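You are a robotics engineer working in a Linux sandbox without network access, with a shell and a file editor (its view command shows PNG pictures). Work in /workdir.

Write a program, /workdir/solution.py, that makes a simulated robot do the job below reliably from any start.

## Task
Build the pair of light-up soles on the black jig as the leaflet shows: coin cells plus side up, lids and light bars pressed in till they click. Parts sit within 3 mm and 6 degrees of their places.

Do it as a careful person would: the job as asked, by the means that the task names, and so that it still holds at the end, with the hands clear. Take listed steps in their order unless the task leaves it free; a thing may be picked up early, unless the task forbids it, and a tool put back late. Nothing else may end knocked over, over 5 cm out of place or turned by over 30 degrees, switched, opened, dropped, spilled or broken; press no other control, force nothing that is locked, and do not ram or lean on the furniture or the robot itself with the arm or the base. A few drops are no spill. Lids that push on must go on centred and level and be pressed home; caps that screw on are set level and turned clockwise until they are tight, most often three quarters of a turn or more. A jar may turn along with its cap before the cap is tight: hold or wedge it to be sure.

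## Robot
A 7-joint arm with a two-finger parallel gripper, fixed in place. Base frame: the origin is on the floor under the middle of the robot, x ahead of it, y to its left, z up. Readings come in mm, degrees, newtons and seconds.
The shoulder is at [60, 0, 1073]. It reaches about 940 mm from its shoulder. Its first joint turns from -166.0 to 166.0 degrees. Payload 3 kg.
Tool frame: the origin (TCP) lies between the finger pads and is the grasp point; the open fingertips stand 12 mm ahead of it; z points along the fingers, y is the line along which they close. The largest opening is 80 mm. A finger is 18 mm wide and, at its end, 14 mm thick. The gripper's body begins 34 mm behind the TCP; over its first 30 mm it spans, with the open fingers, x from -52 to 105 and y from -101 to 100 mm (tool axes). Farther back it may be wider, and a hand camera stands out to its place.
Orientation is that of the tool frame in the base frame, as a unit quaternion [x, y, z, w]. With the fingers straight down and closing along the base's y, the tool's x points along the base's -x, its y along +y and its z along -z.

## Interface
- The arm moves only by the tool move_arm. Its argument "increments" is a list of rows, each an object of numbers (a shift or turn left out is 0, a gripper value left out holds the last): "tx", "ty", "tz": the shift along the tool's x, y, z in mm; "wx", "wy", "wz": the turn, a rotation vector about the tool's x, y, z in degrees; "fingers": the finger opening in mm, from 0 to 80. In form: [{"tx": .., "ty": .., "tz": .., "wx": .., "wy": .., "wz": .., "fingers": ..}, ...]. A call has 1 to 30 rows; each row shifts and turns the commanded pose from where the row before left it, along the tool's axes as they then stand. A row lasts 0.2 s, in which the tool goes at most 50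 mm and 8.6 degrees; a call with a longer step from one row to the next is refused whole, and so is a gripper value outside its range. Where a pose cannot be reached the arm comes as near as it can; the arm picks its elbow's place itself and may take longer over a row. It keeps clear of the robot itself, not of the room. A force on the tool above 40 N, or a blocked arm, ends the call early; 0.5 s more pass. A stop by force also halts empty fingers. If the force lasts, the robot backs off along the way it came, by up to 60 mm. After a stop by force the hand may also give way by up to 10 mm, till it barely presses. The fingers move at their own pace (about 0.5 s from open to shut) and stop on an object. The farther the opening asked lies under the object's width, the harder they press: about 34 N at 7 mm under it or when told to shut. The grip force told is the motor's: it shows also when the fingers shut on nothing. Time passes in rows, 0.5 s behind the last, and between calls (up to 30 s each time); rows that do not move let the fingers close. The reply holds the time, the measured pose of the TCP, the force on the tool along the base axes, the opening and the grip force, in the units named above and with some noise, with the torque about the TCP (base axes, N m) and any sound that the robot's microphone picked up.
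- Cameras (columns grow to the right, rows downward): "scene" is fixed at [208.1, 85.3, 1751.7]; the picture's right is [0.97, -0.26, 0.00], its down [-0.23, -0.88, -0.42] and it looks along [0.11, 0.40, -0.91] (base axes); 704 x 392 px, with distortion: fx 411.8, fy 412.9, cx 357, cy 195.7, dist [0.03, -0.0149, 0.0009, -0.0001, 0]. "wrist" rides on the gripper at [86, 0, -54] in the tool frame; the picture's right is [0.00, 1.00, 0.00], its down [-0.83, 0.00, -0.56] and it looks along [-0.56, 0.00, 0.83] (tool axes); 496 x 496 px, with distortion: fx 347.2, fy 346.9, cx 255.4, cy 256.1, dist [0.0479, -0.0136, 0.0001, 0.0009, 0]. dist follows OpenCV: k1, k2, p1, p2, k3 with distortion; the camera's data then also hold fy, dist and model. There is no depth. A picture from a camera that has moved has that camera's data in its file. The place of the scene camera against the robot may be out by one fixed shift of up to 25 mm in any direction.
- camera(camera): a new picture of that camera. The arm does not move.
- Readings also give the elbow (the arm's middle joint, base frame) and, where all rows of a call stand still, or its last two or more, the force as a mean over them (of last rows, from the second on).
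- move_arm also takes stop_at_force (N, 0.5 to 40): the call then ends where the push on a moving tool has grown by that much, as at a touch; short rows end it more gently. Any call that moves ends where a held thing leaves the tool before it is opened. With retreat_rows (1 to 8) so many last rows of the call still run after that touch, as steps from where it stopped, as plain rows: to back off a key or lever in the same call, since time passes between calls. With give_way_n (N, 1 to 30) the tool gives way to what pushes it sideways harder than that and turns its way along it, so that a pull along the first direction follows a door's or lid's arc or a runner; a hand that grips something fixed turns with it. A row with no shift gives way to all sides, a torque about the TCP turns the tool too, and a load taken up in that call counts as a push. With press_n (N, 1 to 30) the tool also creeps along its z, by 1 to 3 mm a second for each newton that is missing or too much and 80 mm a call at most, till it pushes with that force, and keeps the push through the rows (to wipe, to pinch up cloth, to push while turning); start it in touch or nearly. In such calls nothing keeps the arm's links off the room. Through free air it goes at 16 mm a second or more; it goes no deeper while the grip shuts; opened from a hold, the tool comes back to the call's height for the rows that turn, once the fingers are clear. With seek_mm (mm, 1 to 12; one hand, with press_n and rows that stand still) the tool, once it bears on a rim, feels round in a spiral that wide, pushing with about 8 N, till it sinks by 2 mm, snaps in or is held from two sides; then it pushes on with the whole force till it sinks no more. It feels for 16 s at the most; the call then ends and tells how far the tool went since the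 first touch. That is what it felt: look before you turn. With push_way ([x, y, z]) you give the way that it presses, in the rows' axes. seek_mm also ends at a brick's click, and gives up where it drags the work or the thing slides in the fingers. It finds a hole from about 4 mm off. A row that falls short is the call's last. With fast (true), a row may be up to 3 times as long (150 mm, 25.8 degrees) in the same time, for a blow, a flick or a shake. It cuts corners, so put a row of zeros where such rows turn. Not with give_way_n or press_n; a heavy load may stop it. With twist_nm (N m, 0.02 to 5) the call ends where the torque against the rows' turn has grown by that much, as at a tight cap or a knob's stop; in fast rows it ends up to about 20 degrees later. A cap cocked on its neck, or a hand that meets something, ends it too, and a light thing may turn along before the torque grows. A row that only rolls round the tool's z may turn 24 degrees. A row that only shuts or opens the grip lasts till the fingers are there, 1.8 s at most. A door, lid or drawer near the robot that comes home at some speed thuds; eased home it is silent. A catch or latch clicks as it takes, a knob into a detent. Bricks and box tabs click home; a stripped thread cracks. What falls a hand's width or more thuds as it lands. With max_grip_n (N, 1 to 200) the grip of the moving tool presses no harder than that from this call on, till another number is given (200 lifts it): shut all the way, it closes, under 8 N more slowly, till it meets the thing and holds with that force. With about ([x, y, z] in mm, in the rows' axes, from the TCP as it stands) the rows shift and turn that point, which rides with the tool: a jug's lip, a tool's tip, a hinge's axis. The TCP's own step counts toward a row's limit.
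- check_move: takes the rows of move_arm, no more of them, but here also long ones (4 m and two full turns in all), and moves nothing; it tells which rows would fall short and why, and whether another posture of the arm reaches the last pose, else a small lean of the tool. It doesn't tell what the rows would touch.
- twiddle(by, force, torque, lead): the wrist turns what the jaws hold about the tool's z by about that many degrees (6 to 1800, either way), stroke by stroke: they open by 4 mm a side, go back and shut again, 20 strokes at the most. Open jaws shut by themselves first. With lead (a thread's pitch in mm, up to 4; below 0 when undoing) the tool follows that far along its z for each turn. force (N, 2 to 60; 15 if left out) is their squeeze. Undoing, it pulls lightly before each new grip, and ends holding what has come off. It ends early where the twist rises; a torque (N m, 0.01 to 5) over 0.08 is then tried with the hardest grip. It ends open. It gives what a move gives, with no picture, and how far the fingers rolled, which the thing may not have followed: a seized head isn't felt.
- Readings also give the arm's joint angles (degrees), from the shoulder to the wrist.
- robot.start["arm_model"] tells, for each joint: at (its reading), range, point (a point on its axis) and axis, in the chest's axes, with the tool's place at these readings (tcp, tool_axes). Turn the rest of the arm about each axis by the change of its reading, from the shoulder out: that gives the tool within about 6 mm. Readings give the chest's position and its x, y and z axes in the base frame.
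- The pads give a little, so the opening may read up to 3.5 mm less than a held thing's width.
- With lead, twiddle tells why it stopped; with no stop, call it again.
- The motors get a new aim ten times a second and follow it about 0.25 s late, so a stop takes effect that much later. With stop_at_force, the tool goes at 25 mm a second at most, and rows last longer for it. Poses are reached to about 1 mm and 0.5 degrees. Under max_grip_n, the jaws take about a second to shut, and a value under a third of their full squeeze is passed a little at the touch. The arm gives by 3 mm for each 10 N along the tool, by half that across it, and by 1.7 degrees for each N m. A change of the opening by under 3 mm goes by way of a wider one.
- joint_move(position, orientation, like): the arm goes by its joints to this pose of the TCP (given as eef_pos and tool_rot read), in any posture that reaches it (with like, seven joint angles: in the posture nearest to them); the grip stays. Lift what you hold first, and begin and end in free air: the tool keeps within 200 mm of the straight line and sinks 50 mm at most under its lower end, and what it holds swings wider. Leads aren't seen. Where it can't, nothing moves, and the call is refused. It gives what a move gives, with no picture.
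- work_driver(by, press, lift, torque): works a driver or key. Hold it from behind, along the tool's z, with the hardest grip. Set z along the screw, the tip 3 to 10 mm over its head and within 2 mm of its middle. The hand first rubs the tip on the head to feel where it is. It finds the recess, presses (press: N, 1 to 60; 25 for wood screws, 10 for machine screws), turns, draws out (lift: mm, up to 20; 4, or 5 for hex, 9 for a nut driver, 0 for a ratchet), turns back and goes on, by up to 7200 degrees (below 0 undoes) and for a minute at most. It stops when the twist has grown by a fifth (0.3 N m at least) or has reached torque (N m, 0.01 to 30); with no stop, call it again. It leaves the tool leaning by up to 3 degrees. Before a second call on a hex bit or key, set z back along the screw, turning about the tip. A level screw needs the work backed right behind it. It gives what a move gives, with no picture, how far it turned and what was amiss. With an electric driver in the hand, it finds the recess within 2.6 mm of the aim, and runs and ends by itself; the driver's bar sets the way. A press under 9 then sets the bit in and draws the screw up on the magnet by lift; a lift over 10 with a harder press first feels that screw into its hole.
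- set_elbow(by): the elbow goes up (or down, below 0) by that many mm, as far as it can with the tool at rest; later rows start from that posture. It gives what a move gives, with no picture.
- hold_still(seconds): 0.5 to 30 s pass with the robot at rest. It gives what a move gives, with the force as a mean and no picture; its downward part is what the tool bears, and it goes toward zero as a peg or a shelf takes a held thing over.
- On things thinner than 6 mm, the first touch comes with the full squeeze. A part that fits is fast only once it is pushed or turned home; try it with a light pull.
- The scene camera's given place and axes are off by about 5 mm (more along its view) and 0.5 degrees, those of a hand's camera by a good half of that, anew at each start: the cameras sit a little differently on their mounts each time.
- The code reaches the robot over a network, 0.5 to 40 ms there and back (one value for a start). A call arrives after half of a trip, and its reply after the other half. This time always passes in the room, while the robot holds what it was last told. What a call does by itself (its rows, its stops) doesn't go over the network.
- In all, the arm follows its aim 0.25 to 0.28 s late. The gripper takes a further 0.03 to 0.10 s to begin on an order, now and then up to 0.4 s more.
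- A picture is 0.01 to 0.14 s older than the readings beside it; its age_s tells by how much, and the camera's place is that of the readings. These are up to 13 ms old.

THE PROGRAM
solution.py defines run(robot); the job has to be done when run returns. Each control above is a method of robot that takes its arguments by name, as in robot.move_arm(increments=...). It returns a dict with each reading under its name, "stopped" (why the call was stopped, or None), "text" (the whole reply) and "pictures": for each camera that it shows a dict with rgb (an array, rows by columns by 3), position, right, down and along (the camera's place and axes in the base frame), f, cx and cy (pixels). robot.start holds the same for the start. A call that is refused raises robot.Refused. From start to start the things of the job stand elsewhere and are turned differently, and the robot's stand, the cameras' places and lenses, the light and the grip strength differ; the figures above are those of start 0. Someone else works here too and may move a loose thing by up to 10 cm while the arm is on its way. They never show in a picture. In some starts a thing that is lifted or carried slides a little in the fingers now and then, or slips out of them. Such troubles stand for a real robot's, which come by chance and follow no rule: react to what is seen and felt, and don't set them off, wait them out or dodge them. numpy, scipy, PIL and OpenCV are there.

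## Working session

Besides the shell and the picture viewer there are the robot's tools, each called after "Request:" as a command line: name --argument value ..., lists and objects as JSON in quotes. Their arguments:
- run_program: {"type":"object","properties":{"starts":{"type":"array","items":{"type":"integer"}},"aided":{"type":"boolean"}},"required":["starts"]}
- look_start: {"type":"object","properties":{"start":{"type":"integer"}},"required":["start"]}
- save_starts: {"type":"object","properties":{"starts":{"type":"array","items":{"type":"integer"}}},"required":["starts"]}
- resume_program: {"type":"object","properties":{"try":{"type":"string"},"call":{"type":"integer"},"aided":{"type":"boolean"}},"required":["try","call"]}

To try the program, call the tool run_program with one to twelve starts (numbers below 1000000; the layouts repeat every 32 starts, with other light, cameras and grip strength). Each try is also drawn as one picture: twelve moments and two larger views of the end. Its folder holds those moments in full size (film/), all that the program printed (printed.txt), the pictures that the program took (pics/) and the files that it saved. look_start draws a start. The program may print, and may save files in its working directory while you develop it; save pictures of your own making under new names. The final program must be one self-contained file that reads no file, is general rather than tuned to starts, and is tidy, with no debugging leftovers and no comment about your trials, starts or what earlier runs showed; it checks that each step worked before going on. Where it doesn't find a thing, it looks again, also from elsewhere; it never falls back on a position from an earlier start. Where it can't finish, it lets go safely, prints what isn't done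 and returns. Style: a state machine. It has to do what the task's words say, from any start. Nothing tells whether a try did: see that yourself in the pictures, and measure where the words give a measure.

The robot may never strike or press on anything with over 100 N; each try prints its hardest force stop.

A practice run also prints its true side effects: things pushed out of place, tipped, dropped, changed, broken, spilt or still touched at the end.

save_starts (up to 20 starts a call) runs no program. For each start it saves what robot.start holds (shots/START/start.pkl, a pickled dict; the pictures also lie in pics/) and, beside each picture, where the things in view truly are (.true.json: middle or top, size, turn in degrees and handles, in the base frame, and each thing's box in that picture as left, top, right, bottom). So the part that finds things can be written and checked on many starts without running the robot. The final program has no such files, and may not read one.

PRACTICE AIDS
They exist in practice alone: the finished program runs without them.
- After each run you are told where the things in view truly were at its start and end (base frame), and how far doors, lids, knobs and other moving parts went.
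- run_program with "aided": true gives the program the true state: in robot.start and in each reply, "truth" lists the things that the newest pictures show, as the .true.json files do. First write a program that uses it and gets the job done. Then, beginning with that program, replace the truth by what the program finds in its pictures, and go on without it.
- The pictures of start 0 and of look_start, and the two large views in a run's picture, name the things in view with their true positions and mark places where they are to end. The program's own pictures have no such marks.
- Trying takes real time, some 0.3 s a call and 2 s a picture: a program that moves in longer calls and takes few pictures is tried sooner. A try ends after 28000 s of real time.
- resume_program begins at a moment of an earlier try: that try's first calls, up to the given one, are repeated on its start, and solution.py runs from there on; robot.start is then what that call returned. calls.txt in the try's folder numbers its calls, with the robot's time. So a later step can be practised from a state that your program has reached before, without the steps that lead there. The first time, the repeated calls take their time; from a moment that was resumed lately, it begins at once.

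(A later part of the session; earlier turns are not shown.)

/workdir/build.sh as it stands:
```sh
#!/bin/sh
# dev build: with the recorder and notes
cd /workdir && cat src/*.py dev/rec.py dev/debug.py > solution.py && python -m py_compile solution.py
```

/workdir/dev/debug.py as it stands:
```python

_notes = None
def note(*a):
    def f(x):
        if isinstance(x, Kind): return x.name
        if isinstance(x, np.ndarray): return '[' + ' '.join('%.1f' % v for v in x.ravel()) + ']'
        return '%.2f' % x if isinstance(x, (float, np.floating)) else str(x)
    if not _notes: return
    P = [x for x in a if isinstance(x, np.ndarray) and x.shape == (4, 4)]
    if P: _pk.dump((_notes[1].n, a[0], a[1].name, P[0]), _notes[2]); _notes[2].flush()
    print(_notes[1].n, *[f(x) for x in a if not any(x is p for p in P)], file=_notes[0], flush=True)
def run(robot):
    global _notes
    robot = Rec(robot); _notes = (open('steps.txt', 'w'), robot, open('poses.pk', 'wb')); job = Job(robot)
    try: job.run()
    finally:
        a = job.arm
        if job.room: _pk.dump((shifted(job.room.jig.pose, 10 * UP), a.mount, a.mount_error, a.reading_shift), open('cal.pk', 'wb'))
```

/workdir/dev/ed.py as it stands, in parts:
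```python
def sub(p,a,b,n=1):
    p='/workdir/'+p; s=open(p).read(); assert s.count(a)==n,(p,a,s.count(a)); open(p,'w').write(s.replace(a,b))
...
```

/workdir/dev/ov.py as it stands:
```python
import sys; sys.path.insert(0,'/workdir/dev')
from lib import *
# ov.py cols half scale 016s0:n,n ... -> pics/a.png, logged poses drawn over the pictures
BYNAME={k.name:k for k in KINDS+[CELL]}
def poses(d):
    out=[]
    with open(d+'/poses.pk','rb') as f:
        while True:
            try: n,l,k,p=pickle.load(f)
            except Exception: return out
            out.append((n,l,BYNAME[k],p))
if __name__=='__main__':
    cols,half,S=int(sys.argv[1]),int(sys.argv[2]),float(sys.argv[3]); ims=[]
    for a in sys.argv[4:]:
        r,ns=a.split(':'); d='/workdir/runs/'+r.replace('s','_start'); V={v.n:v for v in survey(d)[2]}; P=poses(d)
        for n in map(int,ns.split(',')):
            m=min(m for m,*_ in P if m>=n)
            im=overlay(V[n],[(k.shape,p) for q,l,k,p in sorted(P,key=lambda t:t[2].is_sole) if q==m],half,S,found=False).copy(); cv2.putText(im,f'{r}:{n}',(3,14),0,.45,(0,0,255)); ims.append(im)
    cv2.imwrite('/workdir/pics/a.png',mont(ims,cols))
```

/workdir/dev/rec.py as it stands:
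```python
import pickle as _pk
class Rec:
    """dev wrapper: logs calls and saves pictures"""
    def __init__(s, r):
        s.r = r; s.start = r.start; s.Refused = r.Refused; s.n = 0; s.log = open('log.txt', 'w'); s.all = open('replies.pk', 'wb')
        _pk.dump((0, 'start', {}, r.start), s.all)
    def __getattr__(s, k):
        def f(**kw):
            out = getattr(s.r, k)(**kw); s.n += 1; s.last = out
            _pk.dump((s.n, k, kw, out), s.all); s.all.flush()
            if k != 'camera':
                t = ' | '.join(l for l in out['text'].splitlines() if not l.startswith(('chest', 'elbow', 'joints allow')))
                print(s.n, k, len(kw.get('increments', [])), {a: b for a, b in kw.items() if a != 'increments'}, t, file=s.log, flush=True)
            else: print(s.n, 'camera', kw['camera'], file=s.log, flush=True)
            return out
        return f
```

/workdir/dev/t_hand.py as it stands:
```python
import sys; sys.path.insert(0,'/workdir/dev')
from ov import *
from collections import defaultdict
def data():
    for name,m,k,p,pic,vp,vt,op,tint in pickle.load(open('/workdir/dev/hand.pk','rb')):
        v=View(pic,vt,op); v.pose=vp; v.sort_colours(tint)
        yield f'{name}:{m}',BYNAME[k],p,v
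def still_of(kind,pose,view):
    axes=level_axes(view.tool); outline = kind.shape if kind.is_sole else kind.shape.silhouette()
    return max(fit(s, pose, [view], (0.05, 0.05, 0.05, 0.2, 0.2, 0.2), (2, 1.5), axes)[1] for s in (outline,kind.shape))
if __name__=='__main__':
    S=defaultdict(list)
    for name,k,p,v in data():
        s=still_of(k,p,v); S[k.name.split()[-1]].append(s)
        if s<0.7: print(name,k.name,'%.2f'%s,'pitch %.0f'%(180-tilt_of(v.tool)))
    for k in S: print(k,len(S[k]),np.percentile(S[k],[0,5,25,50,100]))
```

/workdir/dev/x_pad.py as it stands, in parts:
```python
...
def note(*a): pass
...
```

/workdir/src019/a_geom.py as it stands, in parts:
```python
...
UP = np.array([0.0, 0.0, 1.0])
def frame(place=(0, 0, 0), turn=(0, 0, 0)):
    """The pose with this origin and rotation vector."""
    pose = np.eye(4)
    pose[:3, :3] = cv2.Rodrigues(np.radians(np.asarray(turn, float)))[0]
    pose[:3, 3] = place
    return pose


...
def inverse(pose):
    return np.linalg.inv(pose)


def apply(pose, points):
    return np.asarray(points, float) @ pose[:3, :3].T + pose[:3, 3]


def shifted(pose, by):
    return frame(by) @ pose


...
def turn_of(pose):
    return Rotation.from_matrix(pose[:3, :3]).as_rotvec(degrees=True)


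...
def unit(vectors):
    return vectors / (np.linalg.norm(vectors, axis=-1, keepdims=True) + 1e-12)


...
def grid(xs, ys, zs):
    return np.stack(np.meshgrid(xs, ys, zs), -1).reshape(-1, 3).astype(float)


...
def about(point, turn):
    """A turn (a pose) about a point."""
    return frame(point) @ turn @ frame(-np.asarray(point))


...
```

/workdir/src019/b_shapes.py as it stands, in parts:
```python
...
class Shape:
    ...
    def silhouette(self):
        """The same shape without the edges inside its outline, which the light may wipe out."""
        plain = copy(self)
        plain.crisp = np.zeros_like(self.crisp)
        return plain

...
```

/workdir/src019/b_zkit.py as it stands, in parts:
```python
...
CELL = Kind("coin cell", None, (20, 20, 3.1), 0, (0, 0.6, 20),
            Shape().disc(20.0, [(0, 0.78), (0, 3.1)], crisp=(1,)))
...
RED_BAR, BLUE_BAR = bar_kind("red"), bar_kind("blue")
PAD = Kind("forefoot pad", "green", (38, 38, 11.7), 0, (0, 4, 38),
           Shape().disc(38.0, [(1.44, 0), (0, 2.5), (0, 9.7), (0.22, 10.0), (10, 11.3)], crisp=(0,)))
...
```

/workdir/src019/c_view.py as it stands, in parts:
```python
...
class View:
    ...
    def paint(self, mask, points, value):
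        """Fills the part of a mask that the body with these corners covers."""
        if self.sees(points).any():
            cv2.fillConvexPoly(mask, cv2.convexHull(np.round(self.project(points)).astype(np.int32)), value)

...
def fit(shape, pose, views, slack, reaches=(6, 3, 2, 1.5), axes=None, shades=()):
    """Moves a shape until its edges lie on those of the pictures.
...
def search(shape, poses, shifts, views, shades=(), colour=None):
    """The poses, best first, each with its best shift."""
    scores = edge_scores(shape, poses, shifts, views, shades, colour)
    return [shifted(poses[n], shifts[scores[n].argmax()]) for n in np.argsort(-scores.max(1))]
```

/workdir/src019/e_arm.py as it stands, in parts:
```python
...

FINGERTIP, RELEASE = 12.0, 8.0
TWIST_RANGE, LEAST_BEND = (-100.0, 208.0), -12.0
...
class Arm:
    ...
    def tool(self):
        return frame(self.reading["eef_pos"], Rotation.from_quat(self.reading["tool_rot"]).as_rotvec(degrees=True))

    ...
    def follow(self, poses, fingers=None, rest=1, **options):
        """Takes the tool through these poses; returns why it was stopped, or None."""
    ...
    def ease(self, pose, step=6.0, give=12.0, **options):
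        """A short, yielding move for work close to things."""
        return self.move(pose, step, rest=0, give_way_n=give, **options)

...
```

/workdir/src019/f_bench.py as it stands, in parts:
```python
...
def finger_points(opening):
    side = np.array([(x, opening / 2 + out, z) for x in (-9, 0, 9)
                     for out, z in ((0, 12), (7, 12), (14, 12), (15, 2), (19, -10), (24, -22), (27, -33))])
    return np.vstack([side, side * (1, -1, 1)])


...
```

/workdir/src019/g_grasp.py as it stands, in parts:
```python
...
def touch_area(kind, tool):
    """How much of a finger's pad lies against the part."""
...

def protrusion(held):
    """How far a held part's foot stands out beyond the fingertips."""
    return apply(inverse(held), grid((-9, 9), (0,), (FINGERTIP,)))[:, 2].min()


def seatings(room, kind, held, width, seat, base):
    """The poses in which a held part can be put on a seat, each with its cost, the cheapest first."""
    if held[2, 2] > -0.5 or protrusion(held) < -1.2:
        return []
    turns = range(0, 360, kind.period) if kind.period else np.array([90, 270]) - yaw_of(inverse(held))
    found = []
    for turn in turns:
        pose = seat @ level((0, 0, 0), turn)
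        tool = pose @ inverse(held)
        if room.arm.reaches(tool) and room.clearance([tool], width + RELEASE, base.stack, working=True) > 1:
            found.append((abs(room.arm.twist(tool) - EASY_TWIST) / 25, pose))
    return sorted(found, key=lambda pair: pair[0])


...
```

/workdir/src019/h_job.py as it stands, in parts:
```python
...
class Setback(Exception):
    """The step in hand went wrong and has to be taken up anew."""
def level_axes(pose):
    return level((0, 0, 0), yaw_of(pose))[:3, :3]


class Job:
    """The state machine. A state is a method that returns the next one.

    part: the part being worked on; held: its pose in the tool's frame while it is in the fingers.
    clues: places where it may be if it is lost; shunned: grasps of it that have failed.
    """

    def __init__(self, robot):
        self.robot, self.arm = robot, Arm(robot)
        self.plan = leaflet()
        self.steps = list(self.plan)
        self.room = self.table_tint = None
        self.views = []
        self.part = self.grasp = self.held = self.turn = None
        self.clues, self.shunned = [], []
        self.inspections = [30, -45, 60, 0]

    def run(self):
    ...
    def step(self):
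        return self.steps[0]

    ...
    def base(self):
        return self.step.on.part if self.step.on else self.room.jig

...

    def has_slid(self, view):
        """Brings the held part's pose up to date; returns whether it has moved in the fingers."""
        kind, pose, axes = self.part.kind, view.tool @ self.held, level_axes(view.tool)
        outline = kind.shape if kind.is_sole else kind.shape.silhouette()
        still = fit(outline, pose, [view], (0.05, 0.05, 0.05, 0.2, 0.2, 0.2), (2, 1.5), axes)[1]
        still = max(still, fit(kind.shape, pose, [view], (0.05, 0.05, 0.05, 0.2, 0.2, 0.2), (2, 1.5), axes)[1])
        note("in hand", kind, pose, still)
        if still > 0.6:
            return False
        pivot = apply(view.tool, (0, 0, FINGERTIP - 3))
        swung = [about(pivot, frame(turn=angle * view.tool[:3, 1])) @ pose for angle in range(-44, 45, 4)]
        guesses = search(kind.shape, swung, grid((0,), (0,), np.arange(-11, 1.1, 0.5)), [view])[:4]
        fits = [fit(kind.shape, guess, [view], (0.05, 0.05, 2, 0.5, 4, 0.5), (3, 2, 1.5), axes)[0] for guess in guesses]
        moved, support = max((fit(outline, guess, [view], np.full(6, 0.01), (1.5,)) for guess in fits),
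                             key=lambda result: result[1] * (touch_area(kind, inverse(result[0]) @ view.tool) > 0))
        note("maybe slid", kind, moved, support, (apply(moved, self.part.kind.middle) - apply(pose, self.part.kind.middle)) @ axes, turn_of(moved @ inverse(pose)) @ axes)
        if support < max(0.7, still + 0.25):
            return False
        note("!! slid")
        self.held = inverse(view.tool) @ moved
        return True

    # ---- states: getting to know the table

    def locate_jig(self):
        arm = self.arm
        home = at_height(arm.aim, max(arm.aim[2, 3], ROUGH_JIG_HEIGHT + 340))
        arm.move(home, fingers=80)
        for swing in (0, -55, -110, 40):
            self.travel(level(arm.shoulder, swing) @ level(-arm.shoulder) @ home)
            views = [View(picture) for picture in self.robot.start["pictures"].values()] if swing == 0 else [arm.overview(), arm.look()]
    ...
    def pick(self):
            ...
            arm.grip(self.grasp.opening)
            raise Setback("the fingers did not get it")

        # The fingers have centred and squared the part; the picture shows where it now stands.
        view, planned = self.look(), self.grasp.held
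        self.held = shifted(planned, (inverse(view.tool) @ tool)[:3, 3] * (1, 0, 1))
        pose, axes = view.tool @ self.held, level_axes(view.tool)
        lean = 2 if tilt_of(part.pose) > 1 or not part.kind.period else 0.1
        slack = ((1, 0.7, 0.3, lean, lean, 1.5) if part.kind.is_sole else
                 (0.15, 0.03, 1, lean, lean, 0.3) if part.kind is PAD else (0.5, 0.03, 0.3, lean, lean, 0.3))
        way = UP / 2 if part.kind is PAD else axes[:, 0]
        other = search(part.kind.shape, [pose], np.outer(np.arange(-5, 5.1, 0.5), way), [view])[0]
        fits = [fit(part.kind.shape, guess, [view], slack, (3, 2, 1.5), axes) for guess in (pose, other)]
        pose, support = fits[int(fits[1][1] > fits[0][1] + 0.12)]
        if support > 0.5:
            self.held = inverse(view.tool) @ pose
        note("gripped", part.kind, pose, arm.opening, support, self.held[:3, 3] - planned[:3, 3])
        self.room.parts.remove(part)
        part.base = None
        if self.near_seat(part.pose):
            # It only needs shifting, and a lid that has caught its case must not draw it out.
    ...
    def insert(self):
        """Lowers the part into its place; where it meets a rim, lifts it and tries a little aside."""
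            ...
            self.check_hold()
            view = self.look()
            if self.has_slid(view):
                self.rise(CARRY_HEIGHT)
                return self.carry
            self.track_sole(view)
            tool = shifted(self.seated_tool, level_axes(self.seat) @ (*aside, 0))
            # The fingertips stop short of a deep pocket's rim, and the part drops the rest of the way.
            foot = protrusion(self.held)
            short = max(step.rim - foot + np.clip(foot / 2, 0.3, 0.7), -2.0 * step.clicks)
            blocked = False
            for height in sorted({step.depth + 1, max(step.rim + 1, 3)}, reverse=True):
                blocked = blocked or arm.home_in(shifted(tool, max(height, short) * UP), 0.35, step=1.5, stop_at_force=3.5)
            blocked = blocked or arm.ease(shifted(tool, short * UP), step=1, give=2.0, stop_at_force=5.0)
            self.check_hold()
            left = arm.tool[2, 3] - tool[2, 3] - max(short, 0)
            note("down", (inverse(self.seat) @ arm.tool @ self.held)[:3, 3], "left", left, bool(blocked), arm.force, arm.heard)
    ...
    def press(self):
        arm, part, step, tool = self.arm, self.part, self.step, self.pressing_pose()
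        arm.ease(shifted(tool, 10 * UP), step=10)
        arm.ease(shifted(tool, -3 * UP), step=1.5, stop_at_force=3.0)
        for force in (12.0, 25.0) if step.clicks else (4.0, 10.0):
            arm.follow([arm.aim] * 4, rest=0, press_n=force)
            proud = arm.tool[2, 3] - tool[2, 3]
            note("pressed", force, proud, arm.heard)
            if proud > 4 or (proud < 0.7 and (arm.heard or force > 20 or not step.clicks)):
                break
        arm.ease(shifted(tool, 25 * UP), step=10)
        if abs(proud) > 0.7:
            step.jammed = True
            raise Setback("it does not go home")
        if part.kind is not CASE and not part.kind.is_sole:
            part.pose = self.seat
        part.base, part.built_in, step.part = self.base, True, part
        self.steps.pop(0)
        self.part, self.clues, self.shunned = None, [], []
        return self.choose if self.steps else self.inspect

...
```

```bash
cd /workdir && ./build.sh; cat runs/020_start92/x.txt; grep -n -i "stop" runs/020_start92/log.txt | grep -v stop_at | cut -c1-400 | head
```

```text
F 200 gz 1.5 open 36.4 sup 0.83 move [-0.  -0.4  1.2] turn [ 4.2 -0.3 -0. ] true tilt 4 747.0
F 200 gz 1.5 open 36.5 sup 0.91 move [0.1 0.2 1.2] turn [-1.6  0.2  0. ] true tilt 2 747.0
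F 200 gz 2.5 open 36.1 sup 0.75 move [0.  0.5 1. ] turn [-5.3  0.2 -0. ] true tilt 4 747.0
F 200 gz 2.5 open 36.0 sup 0.86 move [0.1 0.3 1. ] turn [-2.9  0.3  0. ] true tilt 2 747.0
F 200 gz 4 open 36.0 sup 0.95 move [0.1 0.1 0. ] turn [-1.5  0.5  0. ] true tilt 1 746.0
F 200 gz 4 open 35.9 sup 1.00 move [ 0.1  0.  -0.1] turn [-0.4  0.5  0. ] true tilt 0 746.0
F 200 gz 5.5 open 35.9 sup 0.97 move [0.2 0.1 0.1] turn [-0.6  0.7  0. ] true tilt 0 746.0
F 200 gz 5.5 open 35.3 sup 0.96 move [0.2 0.1 0.4] turn [-1.   1.1  0. ] true tilt 0 746.0
F 200 gz 7 open 35.8 sup 0.97 move [0.2 0.  0.3] turn [-0.3  1.2  0. ] true tilt 0 746.0
F 200 gz 7 open 35.3 sup 0.96 move [0.2 0.  0.1] turn [-0.1  0.9  0. ] true tilt 0 746.0
F 14 gz 1.5 open 36.8 sup 1.00 move [ 0.1  0.1 -0.2] turn [-0.8  0.5  0. ] true tilt 0 746.0
F 14 gz 1.5 open 36.8 sup 0.87 move [0.1 0.3 1.1] turn [-2.8  0.6  0. ] true tilt 2 747.0
F 14 gz 2.5 open 36.9 sup 1.00 move [ 0.1 -0.   0.3] turn [0.4 0.5 0. ] true tilt 1 746.0
F 14 gz 2.5 open 36.8 sup 0.91 move [0.1 0.3 0.5] turn [-2.7  0.2  0. ] true tilt 2 746.0
F 14 gz 4 open 36.5 sup 1.00 move [ 0.1 -0.1 -0. ] turn [1.1 0.5 0. ] true tilt 1 746.0
F 14 gz 4 open 36.8 sup 0.93 move [ 0.2 -0.   1.4] turn [0.4 1.  0. ] true tilt 1 747.0
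F 14 gz 5.5 open 36.4 sup 0.97 move [ 0.1  0.1 -0.2] turn [-0.8  0.6  0. ] true tilt 0 746.0
F 14 gz 5.5 open 36.0 sup 0.95 move [0.2 0.  0.4] turn [-0.5  1.1  0. ] true tilt 0 746.0
F 14 gz 7 open 36.1 sup 1.00 move [ 0.   0.  -0.7] turn [-0.3 -0.   0. ] true tilt 0 746.0
F 14 gz 7 open 36.2 sup 0.96 move [0.2 0.  0.3] turn [-0.3  1.   0. ] true tilt 0 746.0
F 7 gz 1.5 open 37.0 sup 0.97 move [0.2 0.  0.2] turn [-0.5  0.9  0. ] true tilt 0 746.0
F 7 gz 1.5 open 36.0 sup 0.84 move [0.1 0.1 0. ] turn [-1.2  0.8  0. ] true tilt 0 746.0
F 7 gz 2.5 open 36.2 sup 0.89 move [0.1 0.1 0.2] turn [-0.8  0.9  0. ] true tilt 0 746.0
F 7 gz 2.5 open 36.3 sup 0.85 move [0.1 0.1 0.3] turn [-1.3  0.7  0. ] true tilt 0 746.0
F 7 gz 4 open 36.2 sup 0.88 move [0.1 0.1 0.1] turn [-0.6  0.7  0. ] true tilt 0 746.0
F 7 gz 4 open 36.3 sup 0.73 move [-0.1  0.1  0.8] turn [-0.6 -1.   0. ] true tilt 0 746.0
F 7 gz 5.5 open 36.0 sup 0.99 move [ 0.1  0.  -0.4] turn [-0.2  0.1  0. ] true tilt 0 746.0
F 7 gz 5.5 open 36.2 sup 0.79 move [0.3 0.1 1. ] turn [-0.5  2.   0. ] true tilt 0 746.0
F 7 gz 7 open 36.1 sup 0.87 move [0.2 0.1 0.4] turn [-0.7  0.8  0. ] true tilt 0 746.0
F 7 gz 7 open 36.1 sup 0.88 move [0.2 0.  0.5] turn [-0.1  1.4  0. ] true tilt 0 746.0
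267:267 move_arm 2 {} t: 702.1 | eef_pos: [219.4, 564.5, 762.0] | tool_rot: [0.863, -0.505, 0.002, -0.007] | contact_force: [-1.5, 0.1, -0.2] | mean force: [1.16, -3.81, 13.51] | moment: [0.03, 0.0, 0.02] | opening: 36.3 | finger_force: 9.5 | joint angles: [47.1, 40.8, 25.5, 115.8, -34.9, 30.1, -21.6] | stops so far: 1, the hardest at 40 N | stopped in row 1: the force on the tool passed its limit
268:268 move_arm 3 {} t: 703.3 | eef_pos: [219.7, 564.5, 762.0] | tool_rot: [0.863, -0.505, 0.003, -0.006] | contact_force: [0.7, -0.9, 0.5] | mean force: [0.14, -0.25, 0.56] | moment: [-0.01, -0.02, -0.03] | opening: 36.3 | finger_force: 9.9 | joint angles: [47.0, 40.8, 25.6, 115.7, -34.8, 30.3, -21.7] | stops so far: 1, the hardest at 40 N
270:270 move_arm 5 {} t: 704.9 | eef_pos: [219.7, 564.5, 762.0] | tool_rot: [0.863, -0.505, 0.003, -0.006] | contact_force: [0.4, -0.1, -1.6] | mean force: [-0.17, -0.07, -0.06] | moment: [-0.03, 0.02, -0.05] | opening: 45.1 | finger_force: 0.1 | joint angles: [47.0, 40.8, 25.6, 115.8, -34.8, 30.3, -21.7] | stops so far: 1, the hardest at 40 N
271:271 move_arm 3 {'give_way_n': 12.0} t: 706.0 | eef_pos: [219.3, 563.9, 780.2] | tool_rot: [0.863, -0.505, 0.002, -0.007] | contact_force: [-0.2, 0.4, -0.5] | moment: [-0.01, 0.03, 0.01] | opening: 45.1 | finger_force: 0.0 | joint angles: [45.8, 38.5, 27.1, 116.8, -33.5, 31.6, -22.6] | stops so far: 1, the hardest at 40 N
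272:272 move_arm 5 {'max_grip_n': 7} t: 707.5 | eef_pos: [218.5, 563.7, 804.8] | tool_rot: [0.733, -0.681, 0.0, -0.004] | contact_force: [0.5, 0.8, 0.7] | moment: [0.0, 0.02, 0.0] | opening: 48.3 | finger_force: 0.0 | joint angles: [48.6, 34.1, 24.8, 118.1, -26.1, 32.7, -2.2] | stops so far: 1, the hardest at 40 N
274:274 move_arm 4 {'give_way_n': 12.0} t: 708.9 | eef_pos: [218.6, 565.7, 777.5] | tool_rot: [0.733, -0.681, 0.0, 0.001] | contact_force: [-0.4, 0.3, 0.0] | moment: [0.0, 0.01, 0.01] | opening: 48.3 | finger_force: 0.0 | joint angles: [50.1, 37.9, 23.1, 116.2, -27.6, 31.3, -1.4] | stops so far: 1, the hardest at 40 N
275:275 move_arm 4 {'give_way_n': 12.0} t: 710.3 | eef_pos: [218.7, 566.0, 762.9] | tool_rot: [0.733, -0.681, 0.001, 0.001] | contact_force: [0.6, -0.3, -0.3] | moment: [-0.01, 0.0, 0.01] | opening: 48.3 | finger_force: 0.1 | joint angles: [50.9, 39.8, 22.0, 115.5, -28.6, 30.0, -0.7] | stops so far: 1, the hardest at 40 N
276:276 move_arm 3 {'give_way_n': 12.0} t: 711.4 | eef_pos: [218.9, 566.2, 762.1] | tool_rot: [0.732, -0.681, 0.002, -0.002] | contact_force: [-1.0, -4.7, 9.5] | moment: [-0.01, -0.21, -0.01] | opening: 47.8 | finger_force: 0.2 | joint angles: [51.3, 39.9, 21.6, 115.5, -29.0, 29.7, -0.2] | stops so far: 1, the hardest at 40 N
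277:277 move_arm 2 {} t: 713.6 | eef_pos: [220.2, 567.0, 761.9] | tool_rot: [0.733, -0.68, 0.002, -0.004] | contact_force: [2.1, 0.4, 7.6] | mean force: [1.18, -0.65, 8.17] | moment: [0.1, -0.18, 0.0] | opening: 36.0 | finger_force: 7.9 | joint angles: [51.4, 39.9, 21.5, 115.4, -29.2, 29.6, -0.3] | stops so far: 1, the hardest at 40 N
278:278 move_arm 3 {} t: 714.8 | eef_pos: [220.2, 567.0, 761.9] | tool_rot: [0.733, -0.68, 0.002, -0.004] | contact_force: [1.9, 1.1, 6.8] | mean force: [1.87, 0.39, 7.83] | moment: [0.07, -0.2, 0.03] | opening: 36.0 | finger_force: 7.6 | joint angles: [51.4, 39.9, 21.5, 115.4, -29.2, 29.6, -0.3] | stops so far: 1, the hardest at 40 N
```

```bash
cd /workdir && cat > dev/t_hand2.py <<'E'
import sys; sys.path.insert(0,'/workdir/dev')
from t_hand import *
def old(kind,pose,view):
    axes=level_axes(view.tool); outline = kind.shape if kind.is_sole else kind.shape.silhouette()
    still=still_of(kind,pose,view)
    if still>0.6: return None
    pivot = apply(view.tool, (0, 0, FINGERTIP - 3))
    swung = [about(pivot, frame(turn=angle * view.tool[:3, 1])) @ pose for angle in range(-44, 45, 4)]
    guesses = search(kind.shape, swung, grid((0,), (0,), np.arange(-11, 1.1, 0.5)), [view])[:4]
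    fits = [fit(kind.shape, guess, [view], (0.05, 0.05, 2, 0.5, 4, 0.5), (3, 2, 1.5), axes)[0] for guess in guesses]
    moved, support = max((fit(outline, guess, [view], np.full(6, 0.01), (1.5,)) for guess in fits),
                         key=lambda result: result[1] * (touch_area(kind, inverse(result[0]) @ view.tool) > 0))
    return None if support < max(0.7, still + 0.25) else moved
def spill(kind,pose,view):
    if kind.colour in (None,'white','black'): return 0
    body=np.zeros(view.size[::-1],np.uint8); view.paint(body,apply(pose,kind.hull),1)
    away=cv2.distanceTransform(1-body,cv2.DIST_L2,3)
    return view.masks[kind.colour][(away>2)&(away<7)].mean()
def new(kind,pose,view,S=1.5,pen=0.006,skip=0.75,margin=0.2,log=None):
    axes=view.tool[:3,:3]; outline = kind.shape if kind.is_sole else kind.shape.silhouette()
    def merit(p):
        return max(fit(s, p, [view], (0.05, 0.05, 0.05, 0.2, 0.2, 0.2), (2,1.5), axes)[1] for s in (outline,kind.shape))-2*spill(kind,p,view)
    still=merit(pose)
    if still>skip: return None
    pivot = apply(view.tool, (0, 0, FINGERTIP - 3))
    swung = [about(pivot, frame(turn=angle * axes[:, 1])) @ pose for angle in range(-44, 45, 4)]
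    sight=unit(pivot-view.eye)
    shifts=grid(np.arange(-9,9.1,0.5),np.arange(-8,9,2) if kind.is_sole else (0,),(0,))[:,:2]@[np.cross(sight,axes[:,1]),sight]
    guesses = [pose]+search(kind.shape, swung[9:14], shifts, [view])[:2]+search(kind.shape, swung, shifts, [view])[:3]
    fits = [fit(kind.shape, guess, [view], (S, 0.05, S, 1.5, 4, 0.5), (4, 3, 2, 1.5), axes)[0] for guess in guesses]
    rated=[(merit(p)-pen*np.linalg.norm(turn_of(p@inverse(pose))),p) for p in fits if touch_area(kind, inverse(p) @ view.tool) > 0]
    if not rated: return None
    sc,moved=max(rated,key=lambda r:r[0])
    if log is not None: log+= [still,sc,merit(moved)]
    return moved if merit(moved)>0.65 and sc>still+margin else None
if __name__=='__main__':
    rng=np.random.default_rng(0); S=defaultdict(list)
    fs={'old':old,'new':new,'newS.7':lambda *a:new(*a,S=.7),'newS3':lambda *a:new(*a,S=3)}
    for i,(name,k,p,v) in enumerate(data()):
        ax=level_axes(v.tool); w=k.name.split()[-1]; lg=[]
        q=new(k,p,v,log=lg)
        if q is not None: print(name,k.name,np.array(lg),'move',(apply(q,k.middle)-apply(p,k.middle))@ax,'turn',turn_of(q@inverse(p))@ax)
        if still_of(k,p,v)<0.75 or i%2: continue
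        a=rng.uniform(0,2*np.pi); r=rng.uniform(2,5); big=rng.random()<0.25
        ang=rng.uniform(-35,35) if big and not k.is_sole else rng.normal()*2
        b=shifted(about(apply(v.tool,(0,0,9)),frame(turn=ang*v.tool[:3,1]))@p, v.tool[:3,:3]@(r*np.cos(a),0,r*np.sin(a)*(0.3 if k is CELL else 1)))
        for fn,f in fs.items():
            q=f(k,b,v); e=(apply(b if q is None else q,k.middle)-apply(p,k.middle))@ax
            S[(w,fn)].append([q is not None,abs(e[0]),abs(e[2]),np.linalg.norm(turn_of((b if q is None else q)@inverse(p)))])
    for key in sorted(S):
        a=np.array(S[key],float); print('%-14s'%' '.join(key),len(a),'seen %.2f'%a[:,0].mean(),'median',np.median(a[:,1:],0),'p90',np.percentile(a[:,1:],90,0),'max',a[:,1:].max(0))
E
time python dev/t_hand2.py
```

```text
017s70:392 forefoot pad [0.16 0.72 0.75] move [-0.91  0.41  2.42] turn [-4.43  2.34 -0.14]
017s70:394 forefoot pad [0.22 0.79 0.81] move [0.2  0.29 1.57] turn [-3.07  1.11  0.  ]
017s75:340 forefoot pad [0.16 0.83 0.85] move [-0.49  0.3   1.89] turn [-3.6   1.02 -0.12]
017s75:342 forefoot pad [0.15 0.78 0.8 ] move [-0.61  0.19  2.01] turn [-2.25  0.59 -0.11]
017s75:365 forefoot pad [0.53 1.   1.  ] move [ 1.96 -0.01 -1.04] turn [0.08 0.28 0.  ]
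017s75:367 forefoot pad [0.54 0.98 0.99] move [ 1.95 -0.   -0.92] turn [0.02 0.41 0.  ]
017s77:444 forefoot pad [0.21 0.77 0.79] move [ 0.96  0.05 -2.43] turn [-0.54 -3.58 -0.01]
017s77:446 forefoot pad [0.17 0.93 0.95] move [ 0.27  0.06 -1.91] turn [-0.81 -2.03  0.02]
017s78:264 battery lid [0.65 0.89 0.89] move [-0.77  0.05  0.79] turn [-0.59 -0.77 -0.2 ]
017s78:266 battery lid [0.66 0.88 0.88] move [-0.68  0.04  0.75] turn [-0.56 -0.83 -0.16]
017s80:439 forefoot pad [0.63 0.96 0.98] move [-0.06  0.19  0.1 ] turn [-2.46  0.2  -0.01]
017s80:467 forefoot pad [0.6  0.95 0.96] move [ 0.13  0.16 -0.06] turn [-2.21 -1.22  0.08]
017s81:68 right sole [0.66 0.92 0.93] move [-1.41  0.08  0.92] turn [-0.12  0.3   0.27]
017s81:70 right sole [0.67 0.91 0.92] move [-1.43  0.09  0.93] turn [-0.05  0.32  0.28]
017s81:428 forefoot pad [0.15 0.95 0.97] move [ 0.85 -0.42  0.78] turn [ 4.59  0.28 -0.  ]
017s81:430 forefoot pad [0.23 0.83 0.85] move [ 0.5  -0.33  1.08] turn [3.71 0.42 0.12]
017s83:164 coin cell [0.7  0.98 1.  ] move [-0.15 -0.07  0.03] turn [ 2.8  0.  -0. ]
017s83:350 forefoot pad [0.52 0.87 0.89] move [-0.35 -0.3  -0.07] turn [3.38 1.11 0.12]
017s83:352 forefoot pad [0.45 0.88 0.91] move [-0.09 -0.33 -0.24] turn [3.51 0.88 0.24]
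018s72:392 forefoot pad [0.57 0.88 0.91] move [ 0.68 -0.22 -0.21] turn [ 2.62 -2.33 -0.07]
018s72:394 forefoot pad [0.59 0.87 0.89] move [ 0.42 -0.23 -0.02] turn [ 2.66 -2.1  -0.04]
018s79:190 coin cell [0.69 0.89 0.9 ] move [0.03 0.02 0.15] turn [-0.82 -1.63 -0.  ]
018s79:417 forefoot pad [0.51 0.97 0.97] move [ 1.53  0.08 -0.56] turn [-0.94  0.71 -0.03]
018s79:419 forefoot pad [0.51 0.95 0.96] move [ 1.86  0.1  -0.77] turn [-1.08  0.36 -0.03]
018s85:381 forefoot pad [0.11 0.85 0.87] move [ 0.32 -0.34  1.34] turn [3.89 1.42 0.02]
018s85:383 forefoot pad [0.22 0.78 0.8 ] move [ 0.53 -0.3   1.19] turn [ 3.45  0.7  -0.01]
018s86:369 forefoot pad [0.36 0.96 0.97] move [0.03 0.2  0.4 ] turn [-2.44  0.62 -0.46]
018s86:371 forefoot pad [0.41 0.95 0.96] move [0.13 0.19 0.34] turn [-2.41  0.53 -0.38]
018s86:394 forefoot pad [0.53 0.93 0.95] move [-0.14 -0.26  0.5 ] turn [ 2.87 -0.45 -0.11]
018s86:396 forefoot pad [0.58 0.94 0.96] move [-0.   -0.25  0.4 ] turn [ 2.94 -0.55 -0.08]
018s87:418 forefoot pad [0.36 0.72 0.75] move [-2.06  0.41  0.89] turn [-4.27  2.01 -0.14]
018s88:128 battery case [0.21 0.93 0.94] move [-0.2   0.06 -1.87] turn [-0.31  0.55  0.02]
018s88:130 battery case [0.24 0.92 0.92] move [-0.25  0.06 -1.82] turn [-0.28  0.56 -0.04]
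018s88:198 coin cell [0.   0.82 0.85] move [-0.32 -0.1  -0.79] turn [ 3.74 -1.12  0.35]
018s88:200 coin cell [0.   0.72 0.74] move [-0.4 -0.1 -0.9] turn [ 3.19 -0.42  0.28]
018s88:443 forefoot pad [0.67 0.98 1.  ] move [ 0.66  0.2  -0.39] turn [-1.92  0.13  0.01]
019s106:68 right sole [0.39 0.89 0.9 ] move [-4.28  0.29 -0.64] turn [-0.52 -1.35 -0.66]
019s106:70 right sole [0.39 0.89 0.9 ] move [-4.29  0.29 -0.64] turn [-0.53 -1.34 -0.66]
019s106:282 battery lid [0.13 0.96 0.98] move [ 0.66 -0.15  1.  ] turn [ 2.28 -2.05 -0.73]
019s106:284 battery lid [-0.03  0.85  0.87] move [-0.16 -0.12  1.25] turn [ 2.08 -1.13  0.61]
019s91:384 forefoot pad [0.56 0.99 1.  ] move [1.14 0.12 0.03] turn [-0.83  1.43 -0.08]
019s91:386 forefoot pad [0.56 0.98 0.99] move [1.15 0.11 0.05] turn [-0.84  1.42 -0.09]
019s92:347 forefoot pad [0.53 0.98 0.99] move [ 1.79 -0.   -0.62] turn [ 0.16  1.58 -0.06]
019s92:349 forefoot pad [0.53 0.98 0.99] move [ 1.84 -0.01 -0.55] turn [ 0.22  1.63 -0.05]
019s94:445 red light bar [0.57 0.81 0.81] move [-0.8   0.03  1.04] turn [-0.24  0.26 -0.03]
bar new        90 seen 0.81 median [1.11 0.79 0.97] p90 [ 2.8   3.7  19.58] max [ 7.66  6.59 29.01]
bar newS.7     90 seen 0.80 median [1.5  1.3  1.18] p90 [ 2.89  3.4  13.44] max [ 7.64  6.45 26.77]
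bar newS3      90 seen 0.84 median [1.02 0.87 0.93] p90 [ 2.62  3.93 17.46] max [ 4.53  8.22 26.77]
bar old        90 seen 0.46 median [2.2  2.55 3.07] p90 [ 4.34  8.11 29.37] max [ 8.37 15.78 43.99]
case new       49 seen 0.98 median [0.31 0.24 0.82] p90 [ 1.9   1.01 19.92] max [ 4.37  4.17 30.95]
case newS.7    49 seen 0.98 median [0.54 0.39 0.95] p90 [ 3.77  1.16 19.59] max [ 6.01  4.17 30.95]
case newS3     49 seen 0.98 median [0.3  0.23 0.85] p90 [ 3.28  1.05 20.46] max [ 7.6   4.17 36.61]
case old       49 seen 0.59 median [2.44 2.47 3.25] p90 [ 3.87  3.78 42.08] max [ 4.27 12.72 53.42]
cell new       42 seen 1.00 median [1.06 0.68 1.18] p90 [2.02 1.4  1.78] max [2.73 2.07 2.31]
cell newS.7    42 seen 0.95 median [1.32 0.85 1.38] p90 [2.79 1.53 2.07] max [4.58 2.27 7.84]
cell newS3     42 seen 1.00 median [0.58 0.42 1.15] p90 [2.2  1.69 1.89] max [4.74 3.84 4.55]
cell old       42 seen 0.74 median [2.35 0.92 1.6 ] p90 [3.95 2.14 7.56] max [ 4.64  3.63 74.78]
lid new        50 seen 0.96 median [0.27 0.22 0.49] p90 [1.17 0.77 1.28] max [ 3.74  4.47 11.92]
lid newS.7     50 seen 0.94 median [0.52 0.38 0.57] p90 [1.4  0.96 1.25] max [ 3.79  4.47 11.88]
lid newS3      50 seen 0.96 median [0.24 0.2  0.5 ] p90 [1.16 0.75 1.28] max [ 3.7   4.47 11.96]
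lid old        50 seen 0.72 median [1.99 2.06 2.02] p90 [ 3.77  8.85 41.24] max [ 5.08 11.62 77.  ]
pad new        28 seen 1.00 median [0.5  0.45 0.66] p90 [1.41 1.17 2.01] max [2.56 2.53 4.16]
pad newS.7     28 seen 1.00 median [1.18 0.87 1.2 ] p90 [2.44 2.1  2.96] max [3.21 2.7  4.05]
pad newS3      28 seen 1.00 median [0.6  0.46 0.82] p90 [1.14 0.95 1.83] max [2.6  2.51 4.22]
pad old        28 seen 0.39 median [2.17 1.66 2.  ] p90 [ 4.06  4.07 26.88] max [ 5.02  4.59 34.04]
sole new       48 seen 1.00 median [0.06 0.03 0.1 ] p90 [0.33 0.29 0.21] max [0.8  0.56 0.34]
sole newS.7    48 seen 1.00 median [0.06 0.03 0.12] p90 [0.33 0.29 0.21] max [0.81 0.56 0.31]
sole newS3     48 seen 1.00 median [0.07 0.03 0.1 ] p90 [0.33 0.29 0.2 ] max [0.79 0.56 0.34]
sole old       48 seen 0.21 median [1.94 1.16 0.74] p90 [4.1  3.9  2.41] max [4.62 5.51 6.39]
real	3m4.481s
user	3m2.200s
sys	0m0.687s
```

```bash
cd /workdir && cat > dev/prouds.py <<'E'
import sys,glob,re
for run in sys.argv[1:]:
  for d in sorted(glob.glob(f'/workdir/runs/{run}_*')):
    out=[]; 
    try: L=open(d+'/steps.txt').read().splitlines()
    except: continue
    for l in L:
        w=l.split()
        if len(w)>1 and w[1]=='pressed': out.append('%5.1f%s'%(float(w[3]),'*' if 'snap' in l else ' ' if float(w[2])<5 else '?'))
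    print('%-7s'%d.split('/')[-1].replace('_start','s'),''.join(out[:18]))
E
python dev/prouds.py 016 017 018 019; grep -h -o "heard: [a-z ,]*" runs/01[5-9]*/log.txt | sort | uniq -c
```

```text
016s39   -0.0  -0.1   0.0   0.2   0.4   0.4   0.2*  0.1* -0.0* -0.1* -0.1* -0.0*  0.3   0.3 
016s65    0.0   0.0   0.1   0.1   0.2   0.3   0.2*  0.1* -0.0* -0.0* -0.1* -0.0*  0.3   0.3 
016s67    0.2   0.1   0.4   0.3   0.4   0.4   0.3*  0.3*  0.1*  0.0*  0.1* -0.0*  0.1   0.5 
016s68   -0.1  -0.3  -0.0   0.1   0.1  -0.1  -0.1*  0.0* -0.2* -0.1* -0.2* -0.1*  0.1   0.3 
016s69   -0.2  -0.3  -0.1  -0.1  -0.1  -0.2   0.0* -0.2* -0.2* -0.3* -0.2* -0.3* -0.2   0.1 
016s70   -0.1  -0.3   0.1   0.1   0.2   0.0   0.1*  0.0* -0.1* -0.1* -0.3*
017s70    0.1   0.1   0.4   0.2   0.4   0.3   0.3*  0.4* -0.1* -0.1*  0.1*  0.1*  0.2   0.4 
017s72  
017s73  
017s74   -0.3  -0.4  -0.2  -0.2  -0.2  -0.3  -0.0* -0.2* -0.4* -0.4* -0.2* 30.8? 25.0? 26.5? 23.1? 24.5?102.5?
017s75   -0.3  -0.2  -0.2  -0.4  -0.1  -0.2  -0.3* -0.4* -0.3* -0.4* -0.5* -0.6* -0.1  -0.1 
017s77   -0.1   0.0   0.0   0.1   0.1   0.1   0.1*  0.1* -0.2* -0.1* -0.1* -0.1*  0.2   0.2 
017s78    0.4   0.2   0.4   0.3   0.4   0.6   0.4*  0.3*  0.2*  0.2*  0.1*  0.1*  0.7   0.6 
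017s79  
017s80   -0.1  -0.0   0.3   0.5   0.4   0.3   0.2? -0.1?  0.3*  0.1*  0.1* -0.1*  0.0*  0.5   0.2 
017s81   -0.2  -0.1  -0.2   0.1  -0.1  -0.0  -0.1*  0.2* -0.3* -0.4* -0.4* -0.2*  0.1   0.1 
017s82   -0.2  -0.3   0.1   0.0   0.3   0.2   0.2? -0.1?  0.2* -0.0* -0.1*  0.0*  0.0*  0.2   0.3 
017s83   -0.1  -0.1   0.2   0.1   0.1  -0.0   0.2* -0.0* -0.3* -0.3* -0.2* -0.1*  0.0   0.1 
018s72   -0.5  -0.4  -0.1  -0.2  -0.3  -0.4  -0.0* -0.1* -0.2* -0.4* -0.5* -0.4* -0.1  -0.1 
018s73   -0.2  -0.2   0.0   0.0  -0.1   0.1  -0.1* -0.0* -0.1* -0.3* -0.4* -0.4*  0.2   0.1 
018s79   -0.1  -0.1   0.1   0.1   0.3   0.1   0.3*  0.0* -0.1* -0.2* -0.2* -0.1*  0.1   0.3 
018s84   -0.2  -0.2  -0.0  -0.1   0.0  -0.2  -0.1*  0.0* -0.4* -0.2* -0.4* -0.4* -0.1  -0.1 
018s85    0.1  -0.0   0.2   0.0   0.2   0.1   0.3*  0.1* -0.2*  0.0* -0.1*  0.1*  0.2   0.2 
018s86    0.2   0.2   0.5   0.4   0.5   0.5   0.7*  0.3*  0.1*  0.3*  0.0*  0.2*  0.8   0.7?  0.6 
018s87    0.4   0.5   0.5   0.6   0.4   0.7   0.7*  0.3*  0.6*  0.4*  0.4*  0.4*  0.2*  0.6   0.7   0.6?
018s88   -0.4  -0.4   0.0  -0.2   0.0  -0.3  -0.1* -0.0* -0.3* -0.2* -0.1* -6.2? -6.6? -0.3* -0.2  -0.0 
019s106  -0.3  -0.2  -0.0  -0.2  -0.1  -0.1   0.1* -0.2* -0.3* -0.2* -0.3* -0.3*  0.1  -0.1 
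019s89   -0.2   0.1   0.1   0.3   0.2   0.3   0.2*  0.2* -0.1*  0.0*  0.1* -0.3*  0.3   0.4 
019s90   -0.1  -0.1   0.1  -0.0   0.1   0.1   0.0*  0.1* -0.4* -0.3* -0.3* -0.3* -0.0   0.1 
019s91   -0.3  -0.4  -0.0   0.1   0.1  -0.1   0.1* -0.1* -0.3* -0.4* -0.3* -0.4* -0.1   0.1 
019s92   -0.2  -0.1   0.1   0.2   0.2   0.3   0.1*  0.1* -0.2* -0.2* -0.2* -0.2*  0.1   0.1 
019s93    0.2   0.1   0.4   0.2   0.4   0.3   0.2*  0.2* -0.2* -0.1* -0.1* -0.1*  0.6   0.2 
019s94   -0.6  -0.6  -0.6  -0.5  -0.3  -0.3  -0.4* -0.3* -0.5* -0.9* -0.6? -0.7? -0.9? -1.0? -1.0? -1.1? -0.9? -1.0?
019s95    0.1   0.1   0.5   0.2   0.3   0.3   0.4*  0.2* -0.2*  0.1*  0.1*  0.0*  0.2   0.4 
     46 heard: snap
    154 heard: snap 
```

```bash
cd /workdir && cat dev/ed.py && python - <<'E'
import sys; sys.path.insert(0,'dev')
from ed import *
J='src/h_job.py'; G='src/g_grasp.py'
s=open(J).read()
a=s.index('    def has_slid(self, view):'); b=s.index('    # ---- states: getting to know')
s=s[:a]+'''    def has_slid(self, view):
        """Brings the held part's pose up to date; returns whether it has moved much in the fingers."""
        kind, before = self.part.kind, self.held
        self.held = inverse(view.tool) @ follow_in_hand(kind, view.tool @ before, view)
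        change = inverse(before) @ self.held
        slid = np.linalg.norm(apply(change, kind.middle) - kind.middle) > 2 or np.linalg.norm(turn_of(change)) > 4
        note("!! slid" if slid else "in hand", kind, view.tool @ self.held, apply(self.held, kind.middle) - apply(before, kind.middle), turn_of(self.held @ inverse(before)))
        return slid

'''+s[b:]
open(J,'w').write(s)
sub(J,'''        slack = ((1, 0.7, 0.3, lean, lean, 1.5) if part.kind.is_sole else
                 (0.15, 0.03, 1, lean, lean, 0.3) if part.kind is PAD else (0.5, 0.03, 0.3, lean, lean, 0.3))
        way = UP / 2 if part.kind is PAD else axes[:, 0]
        other = search(part.kind.shape, [pose], np.outer(np.arange(-5, 5.1, 0.5), way), [view])[0]
''','''        slack = (1, 0.7, 0.3, lean, lean, 1.5) if part.kind.is_sole else (0.5, 0.03, 0.3, lean, lean, 0.3)
        other = search(part.kind.shape, [pose], np.outer(np.arange(-5, 5.1, 0.5), axes[:, 0]), [view])[0]
''')
sub(J,'foot = protrusion(self.held)','foot = protrusion(self.held, self.grasp.width)')
sub(J,'''        self.inspections = [30, -45, 60, 0]
''','''        self.touches = []
        self.inspections = [30, -45, 60, 0]
''')
sub(J,'''shunned: grasps of it that have failed.
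''','''shunned: grasps of it that have failed.
    touches: how much higher than the pictures told the fingers have felt the parts built in so far.
''')
sub(J,'''        for force in (12.0, 25.0) if step.clicks else (4.0, 10.0):
            arm.follow([arm.aim] * 4, rest=0, press_n=force)
            proud = arm.tool[2, 3] - tool[2, 3]
            note("pressed", force, proud, arm.heard)
            if proud > 4 or (proud < 0.7 and (arm.heard or force > 20 or not step.clicks)):
                break
        arm.ease(shifted(tool, 25 * UP), step=10)
        if abs(proud) > 0.7:
            step.jammed = True
            raise Setback("it does not go home")
''','''        usual, margin = (np.median(self.touches), 0.8) if self.touches else (0.0, 1.5)
        for force in (12.0, 25.0) if step.clicks else (4.0, 10.0):
            arm.follow([arm.aim] * 4, rest=0, press_n=force)
            proud = arm.tool[2, 3] - tool[2, 3] - usual
            note("pressed", force, proud, arm.heard)
            if proud > 4 or (proud < margin and (arm.heard or force > 20 or not step.clicks)):
                break
        arm.ease(shifted(tool, 25 * UP), step=10)
        if not -2 < proud < margin:
            step.jammed = True
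            raise Setback("it does not go home")
        self.touches.append(usual + proud)
''')
sub(G,'''def protrusion(held):
    """How far a held part's foot stands out beyond the fingertips."""
    return apply(inverse(held), grid((-9, 9), (0,), (FINGERTIP,)))[:, 2].min()
''','''def protrusion(held, width):
    """How far a held part's foot stands out beyond the fingertips."""
    return apply(inverse(held), finger_points(width))[:, 2].min()


def agreement(kind, pose, view):
    """How well a picture bears a held part's pose out; the part's colour beyond its outline counts against it."""
    shapes = [kind.shape] if kind.is_sole else [kind.shape, kind.shape.silhouette()]
    support = max(fit(shape, pose, [view], (0.05, 0.05, 0.05, 0.2, 0.2, 0.2), (2, 1.5))[1] for shape in shapes)
    if kind.colour in (None, "white", "black"):
        return support
    outside = np.ones(view.size[::-1], np.uint8)
    view.paint(outside, apply(pose, kind.hull), 0)
    fringe = abs(cv2.distanceTransform(outside, cv2.DIST_L2, 3) - 4.5) < 2.5
    return support - 2 * view.masks[kind.colour][fringe].sum() / (fringe.sum() + 1)


def follow_in_hand(kind, pose, view):
    """A held part's pose as the picture shows it, for it may have slid or swung between the pads."""
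    still = agreement(kind, pose, view)
    if still > 0.75:
        return pose
    axes, pivot = view.tool[:3, :3], apply(view.tool, (0, 0, FINGERTIP - 3))
    sight = unit(pivot - view.eye)
    shifts = (grid(np.arange(-9, 9.1, 0.5), range(-8, 9, 2) if kind.is_sole else (0,), (0,))
              @ np.array([np.cross(sight, axes[:, 1]), sight, axes[:, 1]]))
    guesses = [pose]
    for swing, count in ((8, 2), (44, 3)):
        swung = [about(pivot, frame(turn=angle * axes[:, 1])) @ pose for angle in range(-swing, swing + 1, 4)]
        guesses += search(kind.shape, swung, shifts, [view])[:count]
    best = (still + 0.2, pose)
    for guess in guesses:
        moved = fit(kind.shape, guess, [view], (2, 0.5 if kind.is_sole else 0.05, 2, 1.5, 4, 0.5), (4, 3, 2, 1.5), axes)[0]
        support = agreement(kind, moved, view)
        merit = support - 0.006 * np.linalg.norm(turn_of(moved @ inverse(pose)))
        if support > 0.65 and merit > best[0] and touch_area(kind, inverse(moved) @ view.tool) > 0:
            best = (merit, moved)
    return best[1]
''')
sub(G,'protrusion(held) < -1.2','protrusion(held, width) < -1.5')
sub('src/b_zkit.py','(38, 38, 11.7), 0, (0, 4, 38)','(38, 38, 11.7), 0, (0, 5.8, 38)')
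E
grep -n "protrusion" src/*.py dev/*.py; grep -h "gripped coin" -A8 runs/019*/steps.txt | grep down | cut -c1-90 | head -20
```

```text
def sub(p,a,b,n=1):
    p='/workdir/'+p; s=open(p).read(); assert s.count(a)==n,(p,a,s.count(a)); open(p,'w').write(s.replace(a,b))
def between(p,a,b,new):
    p='/workdir/'+p; s=open(p).read(); i=s.index(a); j=s.index(b,i) if b else len(s); open(p,'w').write(s[:i]+new+s[j:])
src/g_grasp.py:73:def protrusion(held, width):
src/g_grasp.py:115:    if held[2, 2] > -0.5 or protrusion(held, width) < -1.5:
src/h_job.py:330:            foot = protrusion(self.held, self.grasp.width)
237 down [0.3 -0.1 3.8] left 0.21 False [0.7 -0.2 0.1] 
263 down [-0.3 0.1 3.8] left 0.38 False [-0.5 0.3 -0.2] 
161 down [0.1 -0.1 4.0] left 0.17 False [0.3 -0.6 0.3] 
189 down [-0.4 -0.7 3.5] left 0.24 False [0.2 0.2 -0.6] 
153 down [0.3 -0.1 4.1] left 0.44 False [-0.2 -0.9 0.2] 
180 down [-0.0 -0.3 4.5] left 0.35 False [-0.1 0.0 0.5] 
160 down [-0.1 -0.3 3.5] left 0.27 False [-0.1 -0.5 0.4] 
188 down [0.4 0.1 3.7] left 0.25 False [0.6 -0.1 1.2] 
148 down [-0.3 0.2 3.6] left -0.09 False [0.7 -0.5 -0.6] 
176 down [0.7 0.3 3.6] left 0.01 False [0.7 0.1 0.8] 
152 down [-0.1 0.2 3.5] left 0.33 False [-0.3 1.0 -0.8] 
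176 down [0.0 0.2 4.4] left 0.69 False [-0.3 -0.6 0.0] 
164 down [0.0 0.4 3.9] left 0.55 False [-0.2 0.8 -0.4] 
188 down [0.5 0.0 3.4] left 0.08 False [-0.3 -0.1 -0.1] 
146 down [-0.0 0.0 3.4] left 0.21 False [0.0 0.1 -0.4] 
170 down [-0.1 0.1 3.3] left 0.05 False [-0.1 -0.8 -0.4] 
```

```bash
cd /workdir && python - <<'E'
import sys; sys.path.insert(0,'dev')
from ed import *
J='src/h_job.py'; G='src/g_grasp.py'
sub(G,'''def protrusion(held, width):
    """How far a held part's foot stands out beyond the fingertips."""
    return apply(inverse(held), finger_points(width))[:, 2].min()
''','''def protrusion(held, span=0.0):
    """How far a held part's foot stands out beyond the fingertips, taken over this span across both."""
    return apply(inverse(held), grid((-9, 9), (-span / 2, span / 2), (FINGERTIP,)))[:, 2].min()
''')
sub(G,'protrusion(held, width) < -1.5','protrusion(held) < -1.2')
sub(J,'protrusion(self.held, self.grasp.width)','protrusion(self.held, min(self.grasp.width + 2 * FINGER_THICK, self.base.kind.size[0]))')
sub('src/e_arm.py','FINGERTIP, RELEASE = 12.0, 8.0','FINGERTIP, FINGER_THICK, RELEASE = 12.0, 14.0, 8.0')
E
./build.sh; awk '$1>=272 && $1<=300' runs/019_start89/steps.txt | cut -c1-150; grep -E "^(277|278|279) " runs/019_start89/log.txt | cut -c1-520
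```

```text
274 pressed 12.00 -0.06 snap
275 == red light bar in the right sole [437.5 349.8 739.7] pitch 0.01 twist -65.72 width 8.90
277 track red light bar 1.00 [-0.3 -0.1] 0.14
279 !! the hand met something on its way down
286 sighting 0.78 [115.6 -135.6 6.6]
292 sighting 0.76 [115.6 -136.1 6.6]
292 examined 0.87 [117.0 -134.5 6.4] 2.84
292 found [117.1 -134.7 6.6] 0.00
292 == red light bar in the right sole [437.2 349.4 740.2] pitch 0.00 twist 114.54 width 8.90
294 track red light bar 0.97 [0.1 -0.5] 0.03
298 at [0.1 -0.2 -5.4]
300 gripped red light bar 7.70 0.82 [-0.3 0.0 5.0]
277 camera wrist
278 move_arm 4 {'give_way_n': 12.0} t: 335.1 | eef_pos: [437.7, 349.9, 782.7] | tool_rot: [0.198, 0.98, -0.001, -0.002] | contact_force: [-1.1, -0.7, 0.6] | moment: [0.02, -0.03, -0.02] | opening: 19.0 | finger_force: 0.1 | joint angles: [43.4, 26.3, -0.5, 132.8, 1.0, 21.0, 64.9]
279 move_arm 6 {'give_way_n': 12.0, 'stop_at_force': 4.0} t: 337.1 | eef_pos: [437.9, 349.6, 762.3] | tool_rot: [0.198, 0.98, 0.001, 0.004] | contact_force: [-0.1, 0.4, 0.5] | moment: [0.01, 0.0, 0.01] | opening: 19.0 | finger_force: 0.2 | joint angles: [43.8, 29.4, -0.9, 132.3, 0.6, 17.9, 65.3] | stopped in row 6: the force on the tool changed by as much as was asked; the commanded pose now lies on the row's line, as far along as the tool got
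```

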